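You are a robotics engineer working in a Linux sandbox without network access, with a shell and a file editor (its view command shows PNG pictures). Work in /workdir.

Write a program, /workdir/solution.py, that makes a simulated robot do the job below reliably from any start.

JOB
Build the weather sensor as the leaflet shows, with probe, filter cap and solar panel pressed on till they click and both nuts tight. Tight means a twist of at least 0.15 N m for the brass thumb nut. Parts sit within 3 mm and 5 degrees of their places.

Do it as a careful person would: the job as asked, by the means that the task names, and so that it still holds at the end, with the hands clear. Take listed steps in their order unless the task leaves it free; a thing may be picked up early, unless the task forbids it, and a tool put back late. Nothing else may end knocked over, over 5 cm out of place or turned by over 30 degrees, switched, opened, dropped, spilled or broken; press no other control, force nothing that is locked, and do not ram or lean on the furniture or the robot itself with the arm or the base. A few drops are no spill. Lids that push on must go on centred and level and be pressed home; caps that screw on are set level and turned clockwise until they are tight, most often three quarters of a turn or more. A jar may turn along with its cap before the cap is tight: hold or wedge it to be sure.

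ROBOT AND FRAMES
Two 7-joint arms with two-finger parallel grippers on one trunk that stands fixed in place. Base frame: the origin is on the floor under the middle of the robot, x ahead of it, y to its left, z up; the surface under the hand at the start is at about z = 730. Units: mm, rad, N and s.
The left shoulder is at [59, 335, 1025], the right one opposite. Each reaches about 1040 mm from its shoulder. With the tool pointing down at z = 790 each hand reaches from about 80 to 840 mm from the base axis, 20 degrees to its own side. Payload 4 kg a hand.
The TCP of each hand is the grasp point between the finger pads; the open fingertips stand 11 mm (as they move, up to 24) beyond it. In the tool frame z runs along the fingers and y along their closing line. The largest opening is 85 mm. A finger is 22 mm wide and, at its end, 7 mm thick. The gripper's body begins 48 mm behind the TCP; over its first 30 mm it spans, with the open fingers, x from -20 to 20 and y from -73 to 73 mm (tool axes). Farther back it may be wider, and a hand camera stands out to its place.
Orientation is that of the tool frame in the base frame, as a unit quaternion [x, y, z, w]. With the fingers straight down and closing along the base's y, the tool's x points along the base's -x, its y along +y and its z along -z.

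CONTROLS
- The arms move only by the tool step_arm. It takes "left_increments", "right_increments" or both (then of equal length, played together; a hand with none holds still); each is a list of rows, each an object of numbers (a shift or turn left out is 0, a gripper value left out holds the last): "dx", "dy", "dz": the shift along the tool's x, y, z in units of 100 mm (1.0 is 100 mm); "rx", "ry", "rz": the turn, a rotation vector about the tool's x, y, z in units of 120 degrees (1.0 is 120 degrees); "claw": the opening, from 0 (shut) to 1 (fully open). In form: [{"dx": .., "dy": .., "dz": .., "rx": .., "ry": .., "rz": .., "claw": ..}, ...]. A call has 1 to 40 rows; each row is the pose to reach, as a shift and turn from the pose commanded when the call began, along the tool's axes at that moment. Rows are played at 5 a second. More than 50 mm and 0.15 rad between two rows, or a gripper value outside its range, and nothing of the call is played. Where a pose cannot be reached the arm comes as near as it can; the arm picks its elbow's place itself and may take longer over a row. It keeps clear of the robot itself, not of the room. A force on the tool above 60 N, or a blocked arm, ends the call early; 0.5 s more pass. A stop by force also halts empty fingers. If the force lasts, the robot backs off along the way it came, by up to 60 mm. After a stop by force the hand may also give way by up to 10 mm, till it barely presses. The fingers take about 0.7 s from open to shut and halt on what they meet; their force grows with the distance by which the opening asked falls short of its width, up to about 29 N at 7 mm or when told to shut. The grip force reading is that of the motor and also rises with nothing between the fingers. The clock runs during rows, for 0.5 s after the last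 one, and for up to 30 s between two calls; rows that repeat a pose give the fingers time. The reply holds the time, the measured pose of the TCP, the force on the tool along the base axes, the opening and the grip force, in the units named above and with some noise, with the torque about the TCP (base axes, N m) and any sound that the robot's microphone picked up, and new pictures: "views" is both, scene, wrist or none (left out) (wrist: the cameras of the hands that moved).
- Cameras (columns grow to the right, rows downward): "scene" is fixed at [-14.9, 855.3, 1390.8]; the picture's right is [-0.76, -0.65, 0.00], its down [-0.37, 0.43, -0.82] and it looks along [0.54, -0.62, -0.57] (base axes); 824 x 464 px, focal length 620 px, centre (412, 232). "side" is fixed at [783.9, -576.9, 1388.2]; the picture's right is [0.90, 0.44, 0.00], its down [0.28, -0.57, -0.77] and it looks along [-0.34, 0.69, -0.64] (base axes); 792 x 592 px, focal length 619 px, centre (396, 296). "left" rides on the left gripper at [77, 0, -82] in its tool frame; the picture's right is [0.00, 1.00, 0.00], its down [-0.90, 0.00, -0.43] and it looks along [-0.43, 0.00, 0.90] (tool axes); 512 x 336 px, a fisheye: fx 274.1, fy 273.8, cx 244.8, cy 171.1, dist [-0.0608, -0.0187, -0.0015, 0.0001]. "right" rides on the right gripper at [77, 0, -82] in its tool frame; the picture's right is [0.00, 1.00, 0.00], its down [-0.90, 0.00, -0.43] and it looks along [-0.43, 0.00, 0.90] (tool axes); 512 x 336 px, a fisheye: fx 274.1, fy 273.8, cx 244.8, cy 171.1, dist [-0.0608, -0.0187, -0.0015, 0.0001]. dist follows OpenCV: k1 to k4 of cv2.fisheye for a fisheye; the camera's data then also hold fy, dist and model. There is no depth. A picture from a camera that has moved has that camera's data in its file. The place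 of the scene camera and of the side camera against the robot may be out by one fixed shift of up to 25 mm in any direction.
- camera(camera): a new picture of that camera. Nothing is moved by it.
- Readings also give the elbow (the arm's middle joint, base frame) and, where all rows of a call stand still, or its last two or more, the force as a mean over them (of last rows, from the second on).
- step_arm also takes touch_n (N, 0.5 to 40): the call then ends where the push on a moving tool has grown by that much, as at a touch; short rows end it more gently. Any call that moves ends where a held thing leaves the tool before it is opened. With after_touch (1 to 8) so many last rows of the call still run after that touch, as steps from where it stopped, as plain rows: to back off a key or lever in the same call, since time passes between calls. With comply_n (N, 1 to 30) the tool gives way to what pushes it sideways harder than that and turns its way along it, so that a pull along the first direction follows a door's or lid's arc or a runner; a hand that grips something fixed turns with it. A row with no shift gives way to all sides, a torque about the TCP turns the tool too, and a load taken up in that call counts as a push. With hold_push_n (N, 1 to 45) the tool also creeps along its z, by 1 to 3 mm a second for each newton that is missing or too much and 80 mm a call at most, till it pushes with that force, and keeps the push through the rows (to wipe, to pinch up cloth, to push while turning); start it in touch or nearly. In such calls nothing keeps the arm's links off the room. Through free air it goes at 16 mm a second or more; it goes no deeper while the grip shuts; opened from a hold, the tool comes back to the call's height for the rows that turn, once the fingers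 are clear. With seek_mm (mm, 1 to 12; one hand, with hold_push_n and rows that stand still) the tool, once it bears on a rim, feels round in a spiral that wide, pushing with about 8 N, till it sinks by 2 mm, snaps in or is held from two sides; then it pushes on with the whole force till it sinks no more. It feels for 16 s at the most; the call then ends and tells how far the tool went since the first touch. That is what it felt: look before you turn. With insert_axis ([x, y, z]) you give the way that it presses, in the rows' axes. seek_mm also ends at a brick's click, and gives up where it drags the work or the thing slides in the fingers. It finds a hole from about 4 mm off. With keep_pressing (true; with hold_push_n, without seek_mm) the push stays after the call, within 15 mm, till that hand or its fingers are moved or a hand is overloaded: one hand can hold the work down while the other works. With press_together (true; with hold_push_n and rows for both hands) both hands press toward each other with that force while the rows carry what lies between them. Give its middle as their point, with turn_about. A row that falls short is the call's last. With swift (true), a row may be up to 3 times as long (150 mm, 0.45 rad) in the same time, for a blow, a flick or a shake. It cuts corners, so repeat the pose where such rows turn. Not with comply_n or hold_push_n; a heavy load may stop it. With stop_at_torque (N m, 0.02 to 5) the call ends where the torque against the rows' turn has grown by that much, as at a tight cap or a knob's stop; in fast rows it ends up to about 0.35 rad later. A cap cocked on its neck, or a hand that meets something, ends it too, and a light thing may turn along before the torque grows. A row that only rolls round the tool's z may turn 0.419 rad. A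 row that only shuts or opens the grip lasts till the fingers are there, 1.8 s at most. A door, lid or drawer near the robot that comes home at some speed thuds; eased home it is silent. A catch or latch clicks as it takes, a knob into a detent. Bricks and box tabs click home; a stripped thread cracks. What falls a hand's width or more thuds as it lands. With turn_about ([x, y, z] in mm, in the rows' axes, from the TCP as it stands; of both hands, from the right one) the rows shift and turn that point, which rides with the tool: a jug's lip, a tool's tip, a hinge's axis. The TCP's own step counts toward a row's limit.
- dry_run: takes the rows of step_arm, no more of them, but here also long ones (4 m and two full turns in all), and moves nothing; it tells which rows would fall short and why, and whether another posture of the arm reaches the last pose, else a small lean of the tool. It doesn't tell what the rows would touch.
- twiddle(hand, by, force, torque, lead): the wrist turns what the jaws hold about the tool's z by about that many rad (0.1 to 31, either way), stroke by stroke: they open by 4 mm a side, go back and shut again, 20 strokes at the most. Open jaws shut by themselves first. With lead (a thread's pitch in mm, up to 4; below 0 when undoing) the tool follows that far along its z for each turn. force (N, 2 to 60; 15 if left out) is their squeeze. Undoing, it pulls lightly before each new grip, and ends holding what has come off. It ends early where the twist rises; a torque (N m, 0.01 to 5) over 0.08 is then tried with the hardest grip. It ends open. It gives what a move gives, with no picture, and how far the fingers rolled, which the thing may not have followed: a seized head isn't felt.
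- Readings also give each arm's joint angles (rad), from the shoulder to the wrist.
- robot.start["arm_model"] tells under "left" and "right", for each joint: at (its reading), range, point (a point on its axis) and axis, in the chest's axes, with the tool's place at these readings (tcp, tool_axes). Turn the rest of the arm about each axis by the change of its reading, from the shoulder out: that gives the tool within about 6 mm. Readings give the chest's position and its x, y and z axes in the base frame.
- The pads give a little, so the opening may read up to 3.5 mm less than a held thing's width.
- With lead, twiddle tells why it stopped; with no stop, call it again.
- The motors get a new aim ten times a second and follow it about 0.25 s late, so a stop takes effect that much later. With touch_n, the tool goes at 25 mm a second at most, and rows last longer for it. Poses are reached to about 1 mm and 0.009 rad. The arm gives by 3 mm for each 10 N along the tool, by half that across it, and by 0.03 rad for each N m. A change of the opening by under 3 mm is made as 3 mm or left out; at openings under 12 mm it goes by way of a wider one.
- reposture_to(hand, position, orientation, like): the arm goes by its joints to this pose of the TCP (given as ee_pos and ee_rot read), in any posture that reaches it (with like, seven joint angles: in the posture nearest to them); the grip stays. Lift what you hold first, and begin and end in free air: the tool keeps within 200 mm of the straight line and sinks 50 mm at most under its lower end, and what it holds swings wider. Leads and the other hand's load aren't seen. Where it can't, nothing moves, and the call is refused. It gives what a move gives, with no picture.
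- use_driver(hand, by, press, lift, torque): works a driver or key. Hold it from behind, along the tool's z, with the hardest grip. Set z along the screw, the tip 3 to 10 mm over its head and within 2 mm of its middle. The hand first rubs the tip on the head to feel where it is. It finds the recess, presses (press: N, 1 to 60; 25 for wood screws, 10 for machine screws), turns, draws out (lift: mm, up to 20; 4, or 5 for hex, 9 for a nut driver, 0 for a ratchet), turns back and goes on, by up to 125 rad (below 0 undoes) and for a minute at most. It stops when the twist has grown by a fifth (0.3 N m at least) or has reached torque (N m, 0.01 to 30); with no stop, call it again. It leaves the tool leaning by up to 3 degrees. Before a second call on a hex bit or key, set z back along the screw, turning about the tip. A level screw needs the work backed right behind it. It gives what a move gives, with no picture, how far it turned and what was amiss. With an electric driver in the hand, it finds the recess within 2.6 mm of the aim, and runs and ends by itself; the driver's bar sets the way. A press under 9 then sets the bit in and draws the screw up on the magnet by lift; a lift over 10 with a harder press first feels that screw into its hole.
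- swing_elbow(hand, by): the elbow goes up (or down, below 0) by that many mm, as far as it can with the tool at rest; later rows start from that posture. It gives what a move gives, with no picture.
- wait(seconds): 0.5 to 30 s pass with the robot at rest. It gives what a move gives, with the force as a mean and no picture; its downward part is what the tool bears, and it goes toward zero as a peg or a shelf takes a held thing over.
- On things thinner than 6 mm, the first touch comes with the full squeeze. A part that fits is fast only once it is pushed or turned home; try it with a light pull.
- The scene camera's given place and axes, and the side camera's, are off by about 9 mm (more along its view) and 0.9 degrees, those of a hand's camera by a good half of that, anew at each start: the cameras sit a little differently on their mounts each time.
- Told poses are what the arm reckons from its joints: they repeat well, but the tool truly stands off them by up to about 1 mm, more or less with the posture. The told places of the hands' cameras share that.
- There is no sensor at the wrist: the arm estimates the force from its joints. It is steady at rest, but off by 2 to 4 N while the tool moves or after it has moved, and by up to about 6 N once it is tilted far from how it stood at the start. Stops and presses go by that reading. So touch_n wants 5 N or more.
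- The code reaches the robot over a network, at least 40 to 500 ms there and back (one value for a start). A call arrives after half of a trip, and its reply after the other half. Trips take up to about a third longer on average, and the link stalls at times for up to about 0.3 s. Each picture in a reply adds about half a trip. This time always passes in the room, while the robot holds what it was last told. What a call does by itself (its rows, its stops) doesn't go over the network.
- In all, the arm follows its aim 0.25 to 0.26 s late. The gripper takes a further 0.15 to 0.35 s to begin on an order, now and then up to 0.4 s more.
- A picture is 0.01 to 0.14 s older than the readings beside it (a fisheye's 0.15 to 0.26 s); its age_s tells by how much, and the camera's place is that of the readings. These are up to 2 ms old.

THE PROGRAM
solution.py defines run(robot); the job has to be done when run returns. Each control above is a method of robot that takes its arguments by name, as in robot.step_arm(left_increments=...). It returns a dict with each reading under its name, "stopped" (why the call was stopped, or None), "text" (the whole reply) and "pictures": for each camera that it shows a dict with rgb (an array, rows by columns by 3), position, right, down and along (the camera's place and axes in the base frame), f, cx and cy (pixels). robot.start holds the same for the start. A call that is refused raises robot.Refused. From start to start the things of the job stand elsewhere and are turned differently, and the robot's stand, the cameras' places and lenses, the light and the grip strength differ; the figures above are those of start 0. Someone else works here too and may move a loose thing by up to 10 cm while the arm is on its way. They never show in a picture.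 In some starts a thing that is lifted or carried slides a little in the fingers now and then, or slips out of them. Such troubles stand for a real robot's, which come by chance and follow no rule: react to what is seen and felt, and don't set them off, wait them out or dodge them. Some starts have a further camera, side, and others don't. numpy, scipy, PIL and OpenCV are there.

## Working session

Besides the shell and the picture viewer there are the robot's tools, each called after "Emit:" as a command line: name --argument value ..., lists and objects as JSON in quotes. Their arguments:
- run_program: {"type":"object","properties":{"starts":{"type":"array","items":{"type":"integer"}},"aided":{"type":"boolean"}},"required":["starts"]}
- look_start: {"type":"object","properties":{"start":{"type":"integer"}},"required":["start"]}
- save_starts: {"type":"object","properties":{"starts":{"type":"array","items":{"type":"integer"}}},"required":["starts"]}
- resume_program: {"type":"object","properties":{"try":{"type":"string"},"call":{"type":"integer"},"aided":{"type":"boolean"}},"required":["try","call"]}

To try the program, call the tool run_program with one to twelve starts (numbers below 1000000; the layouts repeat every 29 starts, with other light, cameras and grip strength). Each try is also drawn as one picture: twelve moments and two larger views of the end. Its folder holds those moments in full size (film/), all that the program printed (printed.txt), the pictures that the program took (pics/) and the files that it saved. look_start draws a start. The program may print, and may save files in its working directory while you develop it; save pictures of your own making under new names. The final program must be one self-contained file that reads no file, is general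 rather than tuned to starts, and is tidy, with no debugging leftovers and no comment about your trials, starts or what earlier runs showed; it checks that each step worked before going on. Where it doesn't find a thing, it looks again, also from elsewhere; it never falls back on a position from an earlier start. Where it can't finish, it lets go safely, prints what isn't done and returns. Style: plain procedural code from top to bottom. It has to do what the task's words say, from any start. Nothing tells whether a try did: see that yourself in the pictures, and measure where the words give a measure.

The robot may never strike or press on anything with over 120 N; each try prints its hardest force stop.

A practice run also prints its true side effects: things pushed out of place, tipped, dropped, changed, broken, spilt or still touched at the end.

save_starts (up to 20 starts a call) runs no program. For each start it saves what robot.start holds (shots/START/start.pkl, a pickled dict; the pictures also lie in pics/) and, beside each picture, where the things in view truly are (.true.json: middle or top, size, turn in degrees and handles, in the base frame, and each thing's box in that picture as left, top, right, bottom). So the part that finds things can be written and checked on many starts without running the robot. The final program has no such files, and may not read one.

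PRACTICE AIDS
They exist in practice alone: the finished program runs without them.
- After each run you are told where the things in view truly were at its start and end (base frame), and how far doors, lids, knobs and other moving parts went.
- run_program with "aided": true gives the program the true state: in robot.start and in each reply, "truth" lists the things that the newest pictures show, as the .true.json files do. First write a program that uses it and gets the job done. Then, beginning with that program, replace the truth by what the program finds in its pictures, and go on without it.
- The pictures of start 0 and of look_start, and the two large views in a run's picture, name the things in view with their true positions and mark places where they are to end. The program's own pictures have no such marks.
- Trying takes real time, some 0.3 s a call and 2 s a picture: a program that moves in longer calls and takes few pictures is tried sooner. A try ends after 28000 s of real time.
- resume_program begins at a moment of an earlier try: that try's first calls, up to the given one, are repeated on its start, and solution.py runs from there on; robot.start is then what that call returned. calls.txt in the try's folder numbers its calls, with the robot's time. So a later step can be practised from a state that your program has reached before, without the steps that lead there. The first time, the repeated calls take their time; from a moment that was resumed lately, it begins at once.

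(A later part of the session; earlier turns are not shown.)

```bash
cd /workdir && ls && ls runs && wc -l src/* dev/hooks.py && cat src/80_building.py
```

```text
dev
pics
runs
shots
solution.py
src
start0
tmp
003_start0
004_start2
004_start7
005_start0
006_start30
006_start32
006_start34
006_start37
006_start38
006_start41
006_start42
006_start45
006_start49
006_start50
006_start55
006_start57
007_start2
007_start4
008_start17
008_start2
008_start24
008_start4
   56 src/10_geometry.py
  155 src/20_models.py
  190 src/30_vision.py
  222 src/40_finding.py
  139 src/50_motion.py
  146 src/60_planning.py
   88 src/70_looking.py
  194 src/80_building.py
   51 dev/hooks.py
 1241 total
# ---------------------------------------------------------------- building

DECK = 13.2
# Each step of the leaflet: the part, and its seat in the foot's axes.
STEPS = [("probe", shift(z=11)), ("cap", shift(z=43))]
for level in (32, 52, 72):
    STEPS += [("plate", shift(z=level - DECK)), ("spacer", shift(-ROD_X, 0, level)), ("spacer", shift(ROD_X, 0, level))]
STEPS += [("roof", shift(z=92 - DECK)), ("nut", shift(-ROD_X, 0, 92)), ("nut", shift(ROD_X, 0, 92)), ("panel", shift(z=92))]
# How far above its seat a pressed part begins to enter.
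PRESSED = {"probe": 9, "cap": 12, "panel": 12}


def forget(job, part):
    job["loose"] = [other for other in job["loose"] if other is not part]


def same_place(kind, a, b, mm, degrees):
    off = inv(a) @ b
    turned = abs(heading(off)) if kind in KEYED and a[2, 2] > 0.9 else 0
    moved = norm(carry(off, SHAPES[kind]["middle"]) - SHAPES[kind]["middle"])
    return moved < mm and angle(off[:3, 2], UP) < degrees and turned < degrees


def inspect(job, part, way):
    """Hover over a part and fit it anew. Tell whether it lies as the way of taking it assumes."""
    hand, kind, others = way["hand"], part["kind"], scene(job, part)
    park(job, OTHER[hand])
    hover = shift(z=HOVER) @ way["pose"] @ way["hold"]["grip"]
    standing = part["pose"][2, 2] > 0.9999
    views = []
    if not standing:
        views.append(look_at(job, hand, middle(part), posture(job, hand, hover)[6] - math.copysign(1.4, posture(job, hand, hover)[6])))
    travel(job, hand, hover, opening=spread(way["hold"]), rest=2, views="wrist")
    views.append(view_of(job, hand))
    if standing:
        turns = [turn("z", yaw) for yaw in range(-90, 90, 15)] if kind == "probe" else [np.eye(4)]
        tries = [fit(job, views, dict(part, pose=part["pose"] @ yaw), others, STANDING) for yaw in turns]
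        seen = max((dict(tried, score=1.1 * score(job, views, tried, others)) for tried in tries), key=lambda p: p["score"])
    else:
        seen = settle(job, views, part, others)
    note('inspect',kind,views,[seen],others,'score %.2f'%seen["score"],'moved',(to_step(inv(part["pose"])@seen["pose"])*[1,1,1,57.3,57.3,57.3]).round(1))
    if seen["score"] < 0.35:
        forget(job, part)
        found = search(job, kind, middle(part), views)
        job["loose"] += [found] if found else []
        return False
    as_assumed = same_place(kind, part["pose"], seen["pose"], 2.5, 8)
    way["pose"] = seen["pose"] @ inv(part["pose"]) @ way["pose"]
    part.update(seen)
    return as_assumed


def grasp(job, part, way):
    hand, hold = way["hand"], way["hold"]
    unhindered(move(job, hand, way["pose"] @ hold["grip"], pace=5, touch_n=9))
    tool = tool_pose(job, hand)
    opening = play(job, hand, [job["aim"][hand]] * 2, opening=0)[hand + "_opening"]
    note('grasp',opening,(to_step(inv(way["pose"] @ hold["grip"])@tool)*[1,1,1,57.3,57.3,57.3]).round(2))
    if not hold["width"] - 4.5 < opening < hold["width"] + 2:
        raise RuntimeError(f"the fingers shut to {opening:.0f} mm on the {part['kind']}")
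    forget(job, part)
    off = to_step(inv(tool) @ way["pose"] @ hold["grip"]) * [1, 0, 1, 0, 1, 0]
    job["held"] = dict(kind=part["kind"], hand=hand, hold=hold, in_tool=from_step(off) @ inv(hold["grip"]))


def release(job):
    hand = job["held"]["hand"]
    play(job, hand, [job["aim"][hand]] * 2, opening=spread(job["held"]["hold"]))
    job["held"] = None


def set_down(job, goal):
    held = job["held"]
    hand, tool = held["hand"], goal @ inv(held["in_tool"])
    travel(job, hand, shift(z=20) @ tool, rest=1)
    move(job, hand, shift(z=-1.5) @ tool, pace=3, touch_n=6)
    release(job)
    move(job, hand, shift(z=50) @ job["aim"][hand], pace=20)
    job["loose"].append(dict(kind=held["kind"], pose=goal))


def load_in(job, view):
    return dict(kind=job["held"]["kind"], pose=view["tool"] @ job["held"]["in_tool"])


def check_foot(job, view):
    foot, others = job["foot"], scene(job, job["foot"])
    seen = fit(job, [view], foot, others, [3, 3, 0.05, 0.0005, 0.0005, 0.05], (4, 3, 2, 2))
    note('foot',[view],[seen],others,'%.2f'%support(job,[view],seen,others),(to_step(inv(foot["pose"])@seen["pose"])*[1,1,1,57.3,57.3,57.3]).round(2))
    foot["pose"] = seen["pose"]


def check_grip(job, view, yaws=(0,)):
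    held, load = job["held"], load_in(job, view)
    freedom = [2, 0.5, 0.1, 0.003, 0.01, 0.2 if yaws[1:] else 0.005]
    tries = [fit(job, [view], dict(load, pose=load["pose"] @ turn("z", yaw)), scene(job), freedom, (4, 3, 2, 2), view["tool"][:3, :3]) for yaw in yaws]
    seen = max(tries, key=lambda tried: support(job, [view], tried, scene(job)))
    note('grip',[view],[seen],[],'%.2f'%support(job,[view],seen,[]),(to_step(inv(view["tool"])@seen["pose"]@inv(held["in_tool"]))*[1,1,1,57.3,57.3,57.3]).round(2))
    held["in_tool"] = inv(view["tool"]) @ seen["pose"]


def fit_on(job, seat):
    """Bring the held part over its seat, put it on, and let go."""
    held = job["held"]
    hand, kind = held["hand"], held["kind"]
    entry = PRESSED.get(kind, ROD_TOP - seat[2, 3] - (DECK - 2 if kind in SQUARES else 0))
    clear = max(ROD_TOP - seat[2, 3], entry) + 10

    def tool_over_seat(height):
        return shift(z=height) @ job["foot"]["pose"] @ seat @ inv(held["in_tool"])

    aside = shift(60, 20) if kind == "probe" else shift(-70 if kind in SQUARES else -25)
    travel(job, hand, tool_over_seat(clear) @ aside, rest=2, views="wrist")
    view = view_of(job, hand)
    check_grip(job, view, range(-24, 25, 8) if kind == "probe" else (0,))
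    check_foot(job, dict(view, load=load_in(job, view)))
    unhindered(move(job, hand, tool_over_seat(clear)))
    unhindered(move(job, hand, tool_over_seat(entry + 4), pace=5, touch_n=9, rest=2, views="wrist"))
    view = view_of(job, hand)
    check_grip(job, view)
    if kind not in SQUARES:
        check_foot(job, dict(view, load=load_in(job, view)))
    move_exactly(job, hand, tool_over_seat(entry + 2))
    start = job["aim"][hand]

    def height():
        return tool_pose(job, hand)[2, 3] - tool_over_seat(0)[2, 3]

    move(job, hand, shift(z=-8) @ start, pace=1.5, touch_n=6)
    note('entered',round(height(),1),'of',entry)
    if not job["reply"]["stopped"]:
        move(job, hand, shift(z=-entry - 5) @ start, pace=4, touch_n=6)
        note('down',round(height(),1))
    if kind in PRESSED:
        play(job, hand, [job["aim"][hand]] * 12, hold_push_n=20, comply_n=3)
        note('pressed',round(height(),1))
        if height() > 2:
            play(job, hand, [job["aim"][hand]] * 12, hold_push_n=28, seek_mm=2)
            note('pressed',round(height(),1))
    elif height() > 3 and kind != "nut":
        play(job, hand, [job["aim"][hand]] * 15, hold_push_n=6, seek_mm=3)
        note('sought',round(height(),1))
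    if kind == "nut":
        for _ in range(5):
            job["reply"] = job["robot"].twiddle(hand=hand, by=20, force=15, torque=0.22, lead=0.8)
            job["aim"][hand] = tool_pose(job, hand)
            note('twiddled',round(height(),1))
            if job["reply"]["stopped"]:
                break
    release(job)
    unhindered(move(job, hand, shift(z=max(50, clear)) @ job["aim"][hand], pace=20, rest=2, views="wrist"))
    view = view_of(job, hand)
    placed = dict(kind=kind, pose=job["foot"]["pose"] @ seat)
    check_foot(job, dict(view, load=placed))
    placed = fit(job, [view], dict(kind=kind, pose=job["foot"]["pose"] @ seat), scene(job), [0.4, 0.4, 3, 0.01, 0.01, 0.02])
    note('placed',[view],[placed],scene(job),'%.2f'%support(job,[view],placed,scene(job)),(to_step(inv(job["foot"]["pose"]@seat)@placed["pose"])*[1,1,1,57.3,57.3,57.3]).round(2))
    job["foot"]["riders"].append(dict(kind=kind, pose=inv(job["foot"]["pose"]) @ placed["pose"]))


def install(job, kind, seat):
    """Get a part of a kind to its seat."""
    for _ in range(10):
        parts = [part for part in job["loose"] if part["kind"] == kind]
        if not parts:
            search_everywhere(job)
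            continue
        part = min(parts, key=lambda part: norm(middle(part) - middle(job["foot"])) - 300 * part["pose"][2, 2])
        way = plan(job, part, job["foot"]["pose"] @ seat)
        if way is None:
            raise RuntimeError("no way")
        note('PLAN',kind,middle(part).round(),way["hand"],way["purpose"],'lean',way["hold"]["lean"],'cost %.1f'%way["cost"])
        if not inspect(job, part, way):
            continue
        grasp(job, part, way)
        unhindered(move(job, way["hand"], shift(z=HOVER) @ job["aim"][way["hand"]], pace=20))
        if way["purpose"] == "seat":
            fit_on(job, inv(job["foot"]["pose"]) @ way["goal"])
            return
        set_down(job, way["goal"])
    raise RuntimeError("too many tries")


def run(robot):
    job = dict(robot=robot, start=robot.start, reply=robot.start, aim={}, mount={}, loose=[], held=None, surveys=0)
    for hand in HANDS:
        lens = robot.start["pictures"][hand]
        left, _, right = np.linalg.svd(np.c_[lens["right"], lens["down"], lens["along"]])
        job["aim"][hand] = tool_pose(job, hand)
        job["mount"][hand] = inv(job["aim"][hand]) @ frame(lens["position"], left @ right)
    take_stock(job)
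    for kind, seat in STEPS:
        install(job, kind, seat)
    for hand in HANDS:
        park(job, hand)
```

```bash
cd /workdir && cat dev/short.sed; cat dev/hooks.py dev/build.py; for s in 2 17 24; do echo "=== $s"; sed -f dev/short.sed runs/008_start$s/log.txt | tail -n 25 | cut -c1-260; done
```

```text
s/stopped in row \([0-9]*\) ([a-z]* hand): /r\1 /
s/the force on the tool changed by as much as was asked; the commanded pose now lies on the row's line, as far along as the tool got/touch/
s/; the commanded pose is now the measured one//
s/the [a-z]* tool went since the first touch:/went/
s/it sank and bears again, or is held from two sides/sank/
s/  */ /g


# ======== development hooks
import pickle,time,traceback,base64,zlib
DEV=dict(job=None,calls=0,n=0,t0=time.time(),views=[],log=[])
def say(*a):
    DEV['log'].append(' '.join(str(x) for x in a))
    with open('log.txt','a') as f:f.write(DEV['log'][-1]+'\n')
def note(*a):
    lists=[x for x in a if isinstance(x,list)];rest=[x for x in a if not isinstance(x,list)]
    if lists:
        job=DEV['job'];DEV['n']+=1
        pickle.dump(dict(views=[dict(id=v['id'],load=v['load']) for v in lists[0]],parts=lists[1],others=lists[2],mount=job['mount'],text=rest),open('n%03d.pkl'%DEV['n'],'wb'));rest.append('n%d'%DEV['n'])
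    say(' ',*rest)
_mv=make_view
def make_view(hand,picture,tool,opening):
    v=_mv(hand,picture,tool,opening);v['id']=len(DEV['views']);DEV['views'].append(1)
    pickle.dump((hand,picture,tool,opening),open('v%03d.pkl'%v['id'],'wb'));return v
class Spy:
    def __init__(s,r):s.r=r;s.start=r.start;s.Refused=r.Refused
    def __getattr__(s,n):
        def f(**k):
            try:r=getattr(s.r,n)(**k)
            except s.r.Refused as e:
                DEV['calls']+=1;say('   !',DEV['calls'],n,'REFUSED',e);raise
            DEV['calls']+=1
            x=[l for l in r['text'].split('\n') if l.strip() and not l.startswith(('left_','right_','chest','time')) and 'joints allow' not in l]
            h=k.get('hand') or ('left' if 'left_increments' in k else 'right')
            if x or r.get('stopped'):say('   !',DEV['calls'],n,'t%s'%r.get('time'),'STOP' if r.get('stopped') else '',' | '.join(x)[:600],'F',r.get(h+'_force'),'T',r.get(h+'_wrist_torque'),'op',r.get(h+'_opening'))
            return r
        return f
_ts,_in,_run=take_stock,install,run
def state(job):return {k:v for k,v in job.items() if k not in('robot','reply','start')}|dict(start={k:job['start'][k] for k in('arm_model','chest position')})
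def take_stock(job):
    DEV['job']=job;_ts(job);say('stock',[(p['kind'],round(angle(p['pose'][:3,2],UP)),round(float(p['score']),2)) for p in job['loose']])
def install(job,kind,seat):
    k=len(job['foot']['riders'])
    if k>=STOP_AT:raise SystemExit
    pickle.dump((DEV['calls'],state(job)),open('job%02d.pkl'%k,'wb'))
    say('STEP',k,kind,'call',DEV['calls'],'t',job['reply']['time'],'real %.0f'%(time.time()-DEV['t0']));return _in(job,kind,seat)
def run(robot):
    robot=Spy(robot)
    try:
        if RESUME:
            DEV['calls'],job=pickle.loads(zlib.decompress(base64.b64decode(RESUME)));job.update(robot=robot,reply=robot.start);DEV['job']=job
            for kind,seat in STEPS[len(job['foot']['riders']):]:install(job,kind,seat)
            for hand in HANDS:park(job,hand)
        else:_run(robot)
    except SystemExit:pass
    except Exception:say(traceback.format_exc())
    say('END riders',len(DEV['job']['foot']['riders']),'t',DEV['job']['reply']['time'],'real %.0f'%(time.time()-DEV['t0']));print(DEV['log'][-1])
import sys,glob,base64,zlib
a=dict(x.split('=') for x in sys.argv[1:] if '=' in x)
s=''.join(open(f).read() for f in sorted(glob.glob('/workdir/src/*.py')))
s+=open('/workdir/dev/hooks.py').read()
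s+='STOP_AT=%s\nRESUME=%r\n'%(a.get('stop',99),base64.b64encode(zlib.compress(open(a['resume'],'rb').read())).decode() if 'resume' in a else None)
if 'extra' in a:s+=open(a['extra']).read()
open('/workdir/solution.py','w').write(s);compile(s,'solution.py','exec')
=== 2
 ! 113 step_arm t311.2 STOP r2 the held thing left the tool F [0.3, -0.4, 1.0] T [0.19, 0.15, 0.27] op 49.9
Traceback (most recent call last):
 File "solution.py", line 1238, in run
 else:_run(robot)
 ~~~~^^^^^^^
 File "solution.py", line 1188, in run
 install(job, kind, seat)
 ~~~~~~~^^^^^^^^^^^^^^^^^
 File "solution.py", line 1230, in install
 say('STEP',k,kind,'call',DEV['calls'],'t',job['reply']['time'],'real %.0f'%(time.time()-DEV['t0']));return _in(job,kind,seat)
 ~~~^^^^^^^^^^^^^^^
 File "solution.py", line 1173, in install
 fit_on(job, inv(job["foot"]["pose"]) @ way["goal"])
 ~~~~~~^^^^^^^^^^^^^^^^^^^^^^^^^^^^^^^^^^^^^^^^^^^^^
 File "solution.py", line 1119, in fit_on
 move_exactly(job, hand, tool_over_seat(entry + 2))
 ~~~~~~~~~~~~^^^^^^^^^^^^^^^^^^^^^^^^^^^^^^^^^^^^^^
 File "solution.py", line 726, in move_exactly
 unhindered(move(job, hand, goal @ inv(tool_pose(job, hand)) @ job["aim"][hand], pace=15, rest=1))
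 ~~~~~~~~~~^^^^^^^^^^^^^^^^^^^^^^^^^^^^^^^^^^^^^^^^^^^^^^^^^^^^^^^^^^^^^^^^^^^^^^^^^^^^^^^^^^^^^^^
 File "solution.py", line 719, in unhindered
 raise RuntimeError(f"a move was stopped: {reply['stopped']}")
RuntimeError: a move was stopped: r2 the held thing left the tool

END riders 2 t 311.2 real 475
=== 17
 pressed 0.5
 foot 0.58 [-0.12 0.21 0.05 0. -0. 0.04] n6
 placed 0.41 [-0.06 0.4 0.52 0.33 0.3 -0.15] n7
STEP 1 cap call 57 t 164.8 real 325
 PLAN cap [528. 257. 740.] left seat lean 0 cost 1.2
 inspect cap score 0.72 moved [ 0.3 0.3 -0. -0. -0. 2.3] n8
 grasp 0.0 [ 0.32 0.26 0.25 -0.1 0.06 -0.03]
Traceback (most recent call last):
 File "solution.py", line 1238, in run
 else:_run(robot)
 ~~~~^^^^^^^
 File "solution.py", line 1188, in run
 install(job, kind, seat)
 ~~~~~~~^^^^^^^^^^^^^^^^^
 File "solution.py", line 1230, in install
 say('STEP',k,kind,'call',DEV['calls'],'t',job['reply']['time'],'real %.0f'%(time.time()-DEV['t0']));return _in(job,kind,seat)
 ~~~^^^^^^^^^^^^^^^
 File "solution.py", line 1170, in install
 grasp(job, part, way)
 ~~~~~^^^^^^^^^^^^^^^^
 File "solution.py", line 1056, in grasp
 raise RuntimeError(f"the fingers shut to {opening:.0f} mm on the {part['kind']}")
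RuntimeError: the fingers shut to 0 mm on the cap

END riders 1 t 176.3 real 339
=== 24
 PLAN probe [493. 338. 752.] left seat lean 0 cost 0.4
 inspect probe score 0.66 moved [ 0.4 -0.8 -0. -0. -0. -80.9] n6
 PLAN probe [494. 338. 752.] left seat lean 0 cost 0.6
 inspect probe score 0.65 moved [-0.8 -0.5 -0. -0. -0. 81.9] n7
 PLAN probe [493. 338. 752.] left seat lean 0 cost 0.4
 inspect probe score 0.68 moved [ 0.8 -0.4 -0. -0. -0. -83.6] n8
 PLAN probe [494. 338. 752.] left seat lean 0 cost 0.6
 inspect probe score 0.62 moved [-0.3 -0.7 -0. 0. -0. 80.6] n9
 PLAN probe [493. 338. 752.] left seat lean 0 cost 0.4
 inspect probe score 0.67 moved [ 0.6 -1. 0. 0. -0. -77.5] n10
Traceback (most recent call last):
 File "solution.py", line 1238, in run
 else:_run(robot)
 ~~~~^^^^^^^
 File "solution.py", line 1188, in run
 install(job, kind, seat)
 ~~~~~~~^^^^^^^^^^^^^^^^^
 File "solution.py", line 1230, in install
 say('STEP',k,kind,'call',DEV['calls'],'t',job['reply']['time'],'real %.0f'%(time.time()-DEV['t0']));return _in(job,kind,seat)
 ~~~^^^^^^^^^^^^^^^
 File "solution.py", line 1176, in install
 raise RuntimeError("too many tries")
RuntimeError: too many tries

END riders 0 t 233.5 real 352
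```

```bash
cd /workdir && cat src/10_geometry.py src/20_models.py src/30_vision.py
```

```text
import functools
import itertools
import math

import cv2
import numpy as np
from numpy.linalg import inv, norm
from scipy.spatial.transform import Rotation

# ---------------------------------------------------------------- geometry
# A pose is a 4 x 4 matrix. Lengths are in mm.

UP = np.array([0.0, 0.0, 1.0])


def frame(at=(0, 0, 0), axes=np.eye(3)):
    pose = np.eye(4)
    pose[:3, :3], pose[:3, 3] = axes, at
    return pose


def shift(x=0.0, y=0.0, z=0.0):
    return frame((x, y, z))


def turn(axis, degrees):
    vector = np.eye(3)["xyz".index(axis)] * math.radians(degrees)
    return frame(axes=cv2.Rodrigues(vector)[0])


def from_step(step):
    """The pose that a shift and a rotation vector (six numbers) stand for."""
    return frame(step[:3], cv2.Rodrigues(np.array(step[3:], float))[0])


def to_step(pose):
    return np.r_[pose[:3, 3], Rotation.from_matrix(pose[:3, :3]).as_rotvec()]


def carry(pose, points):
    return np.asarray(points) @ pose[:3, :3].T + pose[:3, 3]


def unit(vectors):
    return vectors / (norm(vectors, axis=-1, keepdims=True) + 1e-12)


def angle(a, b):
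    """Degrees between two unit vectors."""
    return math.degrees(math.acos(min(1.0, max(-1.0, float(a @ b)))))


def heading(pose):
    return math.degrees(math.atan2(pose[1, 0], pose[0, 0]))


# ---------------------------------------------------------------- shapes
# Every thing is a few boxes and round pieces that stand along its z axis.

TABLE_Z = 730.0
BOARD_Z = TABLE_Z + 10.8
BOARD_SIZE = np.array([320.0, 796.0])
ROD_X = 34.0
ROD_TOP = 106.0
COLOURS = ("dark", "blue", "brass")


def piece(shape, colour, z, size, top_size=None, at=(0, 0), rounded=0, mark=False):
    """A box or a round piece between two heights. A mark is only an outline: a hole's rim or a print."""
    sizes = [np.broadcast_to(s, 2) / 2 for s in (size, size if top_size is None else top_size)]
    return dict(shape=shape, colour=colour, z=np.broadcast_to(z, 2), halves=sizes, at=np.array(at),
                rounded=rounded, mark=mark)


def rings(solid, count):
    """The corners of a piece's lower and upper outline."""
    around = np.arange(count) * 2 * math.pi / count
    corners = np.c_[np.cos(around), np.sin(around)]
    if solid["shape"] == "box":
        corners = np.array([[1, 1], [-1, 1], [-1, -1], [1, -1]])
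    return [np.c_[corners * half + solid["at"], np.full(len(corners), z)]
            for half, z in zip(solid["halves"], solid["z"])]


def dotted(start, end, gap, margin=0.0):
    """Rows of point and direction along a straight edge."""
    length = norm(end - start) - 2 * margin
    count = max(1, round(length / gap))
    along = margin + (np.arange(count) + 0.5) / count * length
    return np.c_[start + along[:, None] * unit(end - start), np.tile(unit(end - start), (count, 1))]


def outside(planes, points):
    """How far each point lies outside the nearest piece; below zero it is inside."""
    return ((planes[..., :3] @ points.T) - planes[..., 3:]).max(axis=1).min(axis=0)


def shape(solids, gap):
    """Edge points, bounding planes and coloured surface points of a list of pieces."""
    edges, marks, planes, skin = [], [np.zeros((0, 6))], [], []
    for solid in solids:
        girth = 2 * math.pi * solid["halves"][0].mean()
        step = min(gap, girth / 16)
        low, high = rings(solid, round(girth / step))
        lines = marks if solid["mark"] else edges
        for ring in (high,) if solid["mark"] else (low, high):
            if solid["shape"] == "round":
                lines.append(np.c_[ring, unit(np.roll(ring, -1, 0) - np.roll(ring, 1, 0))])
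            else:
                lines += [dotted(ring[i - 1], ring[i], step, solid["rounded"] + 0.5) for i in range(4)]
        if solid["mark"]:
            continue
        if solid["shape"] == "box" and not solid["rounded"]:
            edges += [dotted(a, b, step) for a, b in zip(low, high)]
        low, high = rings(solid, 12)
        normals = unit(np.cross(np.roll(low, -1, 0) - low, high - low))
        sides = np.tile(np.c_[normals, (normals * low).sum(1)], (12 // len(low), 1))
        planes.append(np.vstack([sides, [0, 0, -1, -solid["z"][0]], [0, 0, 1, solid["z"][1]]]))
        if solid["colour"]:
            for share in (0.08, 0.5, 0.92):
                ring = low + share * (high - low)
                ring = np.vstack([ring, (ring + np.roll(ring, 1, 0)) / 2]) if len(ring) == 4 else ring
                ring -= 0.15 * (ring - ring.mean(0))
                skin.append(np.c_[ring, np.full(len(ring), COLOURS.index(solid["colour"]))])
    edges = np.vstack(edges)
    middle = UP * (edges[:, 2].min() + edges[:, 2].max()) / 2
    rounds = [s for s in solids if s["shape"] == "round" and not s["mark"]]
    hull = [dotted(a, b, 5)[:, :3] for s in rounds for a, b in zip(*rings(s, 6))]
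    hull = np.vstack([edges[:, :3]] + hull)
    return dict(edges=edges, marks=np.vstack(marks), planes=np.array(planes), skin=np.vstack(skin) if skin else None,
                gap=gap, rounds=rounds, hull=hull, middle=middle, radius=norm(hull - middle, axis=1).max())


def on_both_rods(*args, **kwargs):
    return [piece(*args, at=(x, 0), **kwargs) for x in (-ROD_X, ROD_X)]


SHAPES = {
    "board": shape([piece("box", None, (0, BOARD_Z - TABLE_Z), BOARD_SIZE)], 10),
    "foot": shape([piece("box", None, (0, 8), 116, rounded=10), piece("box", None, (8, 11), 88, rounded=6),
                   piece("box", None, (11, 20), (20.7, 17.5)), piece("box", None, 20, (16.7, 13.5), mark=True)]
                  + on_both_rods("round", None, (11, 30), 12.5) + on_both_rods("round", None, (30, 105), 5), 4),
    "plate": shape([piece("box", None, (0, 2.8), 112, rounded=1), piece("box", None, (2.8, 13.2), 112, 88),
                    piece("box", None, (13.2, 22.2), (45, 61)), piece("box", None, 22.2, (40, 56), mark=True)]
                   + on_both_rods("round", None, 13.2, 6.6, mark=True), 4),
    "roof": shape([piece("box", None, (0, 2.8), 124, rounded=1), piece("box", None, (2.8, 13.4), 124, 100),
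                   piece("box", None, (13.4, 25.4), (22.7, 34.7)), piece("box", None, 25.4, (18.7, 30.7), mark=True)]
                  + on_both_rods("round", None, 13.4, 6.2, mark=True), 4),
    "probe": shape([piece("box", "blue", (0, 10), (16, 12.5)), piece("round", "blue", (10, 32), 16),
                    piece("round", "dark", (32, 43.5), 10), piece("box", None, 43.7, 4, mark=True)], 1.5),
    "cap": shape([piece("round", "brass", (0, 19.5), 16), piece("round", None, 0, 10.4, mark=True)], 1.5),
    "spacer": shape([piece("round", "dark", (0, 18), 12.5)]
                    + [piece("round", None, z, 6.2, mark=True) for z in (0, 18)], 1.5),
    "nut": shape([piece("round", None, (0, 4), 12), piece("round", "brass", (4, 14), 22.8)]
                 + [piece("round", None, z, 5.6, mark=True) for z in (0, 14)], 1.5),
    "panel": shape([piece("box", None, (0, 16), (18, 30)), piece("box", "dark", (16, 22), (40, 70))]
                   + [piece("box", None, 22, (17.6, 15.7), at=(x, y), mark=True)
                      for x in (-9.4, 9.4) for y in (-25.35, -8.45, 8.45, 25.35)], 4),
}


def fingertip(opening):
    """How far the fingertips stand beyond the TCP."""
    return float(np.interp(opening, [0, 15, 30, 45, 60, 72, 85], [24, 24.1, 23.3, 21.6, 18.9, 15.6, 11]))


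def hand_pieces(opening):
    """The gripper in the tool's axes; the last piece is its camera."""
    tip, half = fingertip(opening), opening / 2
    solids = [piece("box", None, (-100, -48), (40, 152)), piece("box", None, (-150, -80), (108, 90), at=(-8, 0)),
              piece("round", None, (-310, -150), 110)]
    for side in (-1, 1):
        solids += [piece("box", None, (tip - 8, tip), (22, 7), at=(0, side * (half + 3.5))),
                   piece("box", None, (tip - 38, tip - 8), (22, 13), at=(0, side * (half + 6.5))),
                   piece("box", None, (-48, tip - 38), (34, 36), at=(0, side * (half + 18)))]
    return solids + [piece("box", None, (-130, -79), (46, 50), at=(82, 0))]


@functools.cache
def hand_shape(opening):
    return shape(hand_pieces(opening), 12)


@functools.cache
def hand_points(opening):
    """Points all over the side of the gripper that faces the work, and over what the fingers sweep as they shut."""
    points = [hand_shape(opening)["hull"]]
    for solid in hand_pieces(opening) + hand_pieces(max(0, opening - 11))[3:9:3]:
        gap = 3 if solid["z"][1] > -10 else 5.5
        spans = [at + np.linspace(-half, half, math.ceil(2 * half / gap) + 1)
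                 for at, half in zip(solid["at"], solid["halves"][1])]
        if solid["shape"] == "box":
            points.append(np.array(list(itertools.product(*spans, solid["z"][1:]))))
    return np.vstack(points)


def moved_planes(pose, planes):
    normals = planes[..., :3] @ pose[:3, :3].T
    return np.concatenate([normals, planes[..., 3:] + normals @ pose[:3, 3:]], axis=-1)


def members(part):
    """A part and those that are built on it (its riders), each with its pose in the base frame."""
    riders = [dict(kind=part["kind"], pose=np.eye(4))] + part.get("riders", [])
    return [dict(kind=rider["kind"], pose=part["pose"] @ rider["pose"]) for rider in riders]


def middle(part):
    return carry(part["pose"], SHAPES[part["kind"]]["middle"])


# ---------------------------------------------------------------- fitting shapes to pictures


def ramp(values, low, high):
    return np.clip((values - low) / (high - low), 0, 1)


def colour_maps(soft):
    """For each pixel, how much it looks like each of COLOURS, whatever the camera's cast and brightness."""
    pixels = soft[:200:3, 70:440:3].reshape(-1, 3)
    level = np.median(pixels.max(1))
    greys = pixels[(pixels.min(1) > 0.72 * pixels.max(1)) & (pixels.max(1) > 0.6 * level) & (pixels.max(1) < 250)]
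    if len(greys) > 100:
        cast = np.median(greys / greys.mean(1, keepdims=True), axis=0)
        soft, level = soft / cast, (level + np.median(greys)) / 2
    red, green, blue = soft.transpose(2, 0, 1)
    total, value = soft.sum(2) + 25, soft.max(2)
    warm, teal = (red - blue) / total, (green - (red + blue) / 2) / total
    dark = ramp(value / level, 0.8, 0.55) * ramp((green - red) / total, 0.085, 0.05) * ramp(warm, 0.13, 0.07)
    sky = ramp(warm, -0.08, -0.15) * ramp(teal, 0.045, 0.02) * ramp((green - red) / total, 0.015, 0.04)
    return np.dstack([dark, sky, ramp(warm, 0.08, 0.16)]).astype(np.float32)


def make_view(hand, picture, tool, opening):
    soft = cv2.GaussianBlur(picture["rgb"].astype(np.float32), (0, 0), 0.7)
    return dict(hand=hand, lens=picture, tool=tool, opening=round(opening), soft=soft, colours=colour_maps(soft),
                load=None)


def camera(job, view):
    return view["tool"] @ job["mount"][view["hand"]]


def project(view, points):
    """Pixels of points that are given in the axes of a hand's fisheye camera."""
    lens = view["lens"]
    across = np.hypot(points[..., 0], points[..., 1]) + 1e-9
    theta = np.arctan2(across, points[..., 2])
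    scale = theta * np.polyval([*lens["dist"][::-1], 1], np.minimum(theta, 1.3) ** 2) / across
    return points[..., :2] * scale[..., None] * [lens["f"], lens["fy"]] + [lens["cx"], lens["cy"]]


def in_picture(view, pixels):
    lens, size = view["lens"], np.array(view["soft"].shape[1::-1])
    in_circle = norm(pixels - [lens["cx"], lens["cy"]], axis=-1) < 0.94 * lens["f"]
    return in_circle & (pixels > 3).all(-1) & (pixels < size - 4).all(-1)


def read(image, pixels, method=cv2.INTER_LINEAR):
    return cv2.remap(image, pixels.astype(np.float32), None, method, borderMode=cv2.BORDER_REPLICATE)


def hidden(planes, eye, points):
    """Whether the line from the eye to each point passes through one of the pieces."""
    at_eye = (planes[..., :3] @ eye - planes[..., 3] + 0.15)[..., None]
    at_point = planes[..., :3] @ points.T - planes[..., 3:] + 0.15
    crossing = at_eye / (at_eye - at_point + 1e-12)
    enters = np.where(at_eye > 0, np.where(at_point > 0, 2, crossing), 0).max(1)
    leaves = np.where((at_eye <= 0) & (at_point > 0), crossing, 1).min(1)
    return (enters < leaves).any(0)


def in_sight(job, view, points, parts):
    """Whether each point is in the picture and neither the hand, its load nor one of parts covers it."""
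    lens_pose = camera(job, view)
    eye, centre = lens_pose[:3, 3], points.mean(0)
    spread = norm(points - centre, axis=1).max()
    planes = [moved_planes(view["tool"], hand_shape(view["opening"])["planes"][:-1]) + [0, 0, 0, 1.0]]
    for part in parts + ([view["load"]] if view["load"] else []):
        off_line = norm(np.cross(middle(part) - eye, unit(centre - eye)))
        if off_line < spread + SHAPES[part["kind"]]["radius"]:
            planes.append(moved_planes(part["pose"], SHAPES[part["kind"]]["planes"]))
    return in_picture(view, project(view, carry(inv(lens_pose), points))) & ~hidden(np.vstack(planes), eye, points)


def visible_edges(job, view, part, others):
    """The edge points of a part and of what is built on it, in its own axes, that a view should show."""
    form = SHAPES[part["kind"]]
    eye = carry(inv(part["pose"]), camera(job, view)[:3, 3])
    edges = [form["edges"], form["marks"][abs(unit(eye - form["marks"][:, :3])[:, 2]) > 0.3]]
    for solid in form["rounds"]:
        toward, radius = eye[:2] - solid["at"], solid["halves"][0][0]
        for side in (-1, 1) if norm(toward) > 2 * radius else ():
            around = math.atan2(toward[1], toward[0]) + side * math.acos(radius / norm(toward))
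            at = solid["at"] + radius * np.array([math.cos(around), math.sin(around)])
            foreshortened = min(form["gap"], radius) * norm(eye - solid["z"][1] * UP) / norm(toward)
            edges.append(dotted(np.r_[at, solid["z"][0]], np.r_[at, solid["z"][1]], foreshortened))
    edges, group = np.vstack(edges), members(part)
    edges = [edges[in_sight(job, view, carry(part["pose"], edges[:, :3]), others + group)]]
    for rider, member in zip(part.get("riders", []), group[1:]):
        more = visible_edges(job, view, member, others + [other for other in group if other is not member])
        edges.append(np.c_[carry(rider["pose"], more[:, :3]), more[:, 3:] @ rider["pose"][:3, :3].T])
    return np.vstack(edges)


def find_edges(view, to_camera, edges, reach):
    """For each edge point: its pixel, its normal, how far along that the picture has an edge, and how clearly."""
    pixels = project(view, carry(to_camera, edges[:, :3]))
    along = unit(project(view, carry(to_camera, edges[:, :3] + 0.1 * edges[:, 3:])) - pixels)
    normals = along[:, ::-1] * [1, -1]
    offsets = np.arange(-reach - 1, reach + 1.01, 0.5)
    lines = pixels[:, None] + offsets[:, None] * normals[:, None]
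    before, centre, after = (read(view["soft"], lines + k * along[:, None], cv2.INTER_CUBIC) for k in (-1, 0, 1))
    profile = (before + centre + after) / 3
    slope = norm(profile[:, 2:] - profile[:, :-2], axis=2)
    left, peak, right = slope[:, :-2], slope[:, 1:-1], slope[:, 2:]
    square_on = peak ** 2 / (peak ** 2 + norm(after - before, axis=2)[:, 2:-2] ** 2 + 1e-6)
    clarity = square_on * peak ** 2 / (peak ** 2 + 8 ** 2) * (peak >= left) * (peak > right)
    offsets = offsets[2:-2]
    best = np.arange(len(edges)), (clarity * peak ** 0.25 * np.exp(-0.5 * (offsets / reach) ** 2)).argmax(1)
    fraction = np.clip((left - right)[best] / ((left - 2 * peak + right)[best] - 1e-6), -1, 1)
    return pixels, normals, offsets[best[1]] + fraction / 4, clarity[best]


def edge_equations(job, view, part, edges, reach):
    """Weighted equations (slopes, misses) for the small step of a part that lays its edges on the picture's."""
    to_camera = inv(camera(job, view)) @ part["pose"]
    pixels, normals, misses, clarity = find_edges(view, to_camera, edges, reach)
    points = edges[:, :3]
    motions = np.stack([np.broadcast_to(a, points.shape) for a in np.eye(3)] + [np.cross(a, points) for a in np.eye(3)])
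    slopes = ((project(view, carry(to_camera, points + 1e-4 * motions)) - pixels) * normals).sum(2).T / 1e-4
    weight = np.sqrt(clarity) / (1 + (3 * misses / reach) ** 2) / 0.5
    return slopes * weight[:, None], misses * weight


def adjoint(pose):
    """Turns a small step in a pose's own axes into the same step in the axes that the pose is given in."""
    axes = pose[:3, :3]
    return np.block([[axes, np.cross(pose[:3, 3], axes.T).T], [np.zeros((3, 3)), axes]])


def fit(job, views, part, others, freedom, reaches=(6, 4, 3, 2, 2), axes=None):
    """Refine a part's pose. Freedom is how far it may be off, along and about the axes (the base's, by default)."""
    part = dict(part)
    pivot = frame(middle(part), np.eye(3) if axes is None else axes)
    local, step = inv(pivot) @ part["pose"], np.zeros(6)
    for count, reach in enumerate(reaches):
        if count % 3 == 0:
            sights = [(view, visible_edges(job, view, part, others)) for view in views]
        normal, pull = np.diag(1 / np.square(freedom)), -step / np.square(freedom)
        for view, edges in sights:
            if len(edges):
                slopes, misses = edge_equations(job, view, part, edges, reach)
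                slopes = slopes @ adjoint(inv(local))
                normal, pull = normal + slopes.T @ slopes, pull + slopes.T @ misses
        step = step + np.linalg.solve(normal, pull)
        part["pose"] = pivot @ from_step(step) @ local
    return part


def support(job, views, part, others):
    """The share, from 0 to 1, of a part's edges that the views show where its pose puts them."""
    found = []
    for view in views:
        edges = visible_edges(job, view, part, others)
        if len(edges):
            _, _, misses, clarity = find_edges(view, inv(camera(job, view)) @ part["pose"], edges, 1.5)
            found.extend(clarity * np.exp(-0.5 * (misses / 0.8) ** 2))
    return sum(found) / max(len(found), 20)


def calibrate(job, views, parts, reaches):
    """Adjust how the cameras sit on the hands, together with the parts' poses, till all views agree."""
    hands = list(HANDS)
    freedom = np.concatenate([[5, 5, 5, 0.02, 0.02, 0.02]] * 2 + [[20, 20, 3, 0.05, 0.05, 0.2]] * len(parts))
    for reach in reaches:
        normal, pull = np.diag(1 / freedom ** 2), np.zeros(len(freedom))
        for index, part in enumerate(parts):
            own = np.arange(6) + 12 + 6 * index
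            if part["kind"] in ("board", "foot"):
                lifted = part["pose"][2, 3] - (TABLE_Z if part["kind"] == "board" else BOARD_Z)
                stiffness = 1 / np.square([0.05, 0.0005, 0.0005])
                normal[own[2:5], own[2:5]] += stiffness
                pull[own[2:5]] -= stiffness * [lifted, part["pose"][2, 1], -part["pose"][2, 0]]
            for view in views:
                edges = visible_edges(job, view, part, [other for other in parts if other is not part])
                edges = edges[norm(carry(part["pose"], edges[:, :3]) - camera(job, view)[:3, 3], axis=1) < 450]
                if len(edges):
                    slopes, misses = edge_equations(job, view, part, edges, reach)
                    slopes = np.c_[-slopes @ adjoint(inv(part["pose"]) @ camera(job, view)), slopes]
                    both = np.r_[np.arange(6) + 6 * hands.index(view["hand"]), own]
                    normal[np.ix_(both, both)] += slopes.T @ slopes
                    pull[both] += slopes.T @ misses
        steps = np.linalg.solve(normal, pull).reshape(-1, 6)
        for hand, step in zip(hands, steps):
            job["mount"][hand] = job["mount"][hand] @ from_step(step)
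        for part, step in zip(parts, steps[2:]):
            part["pose"] = part["pose"] @ from_step(step)
```

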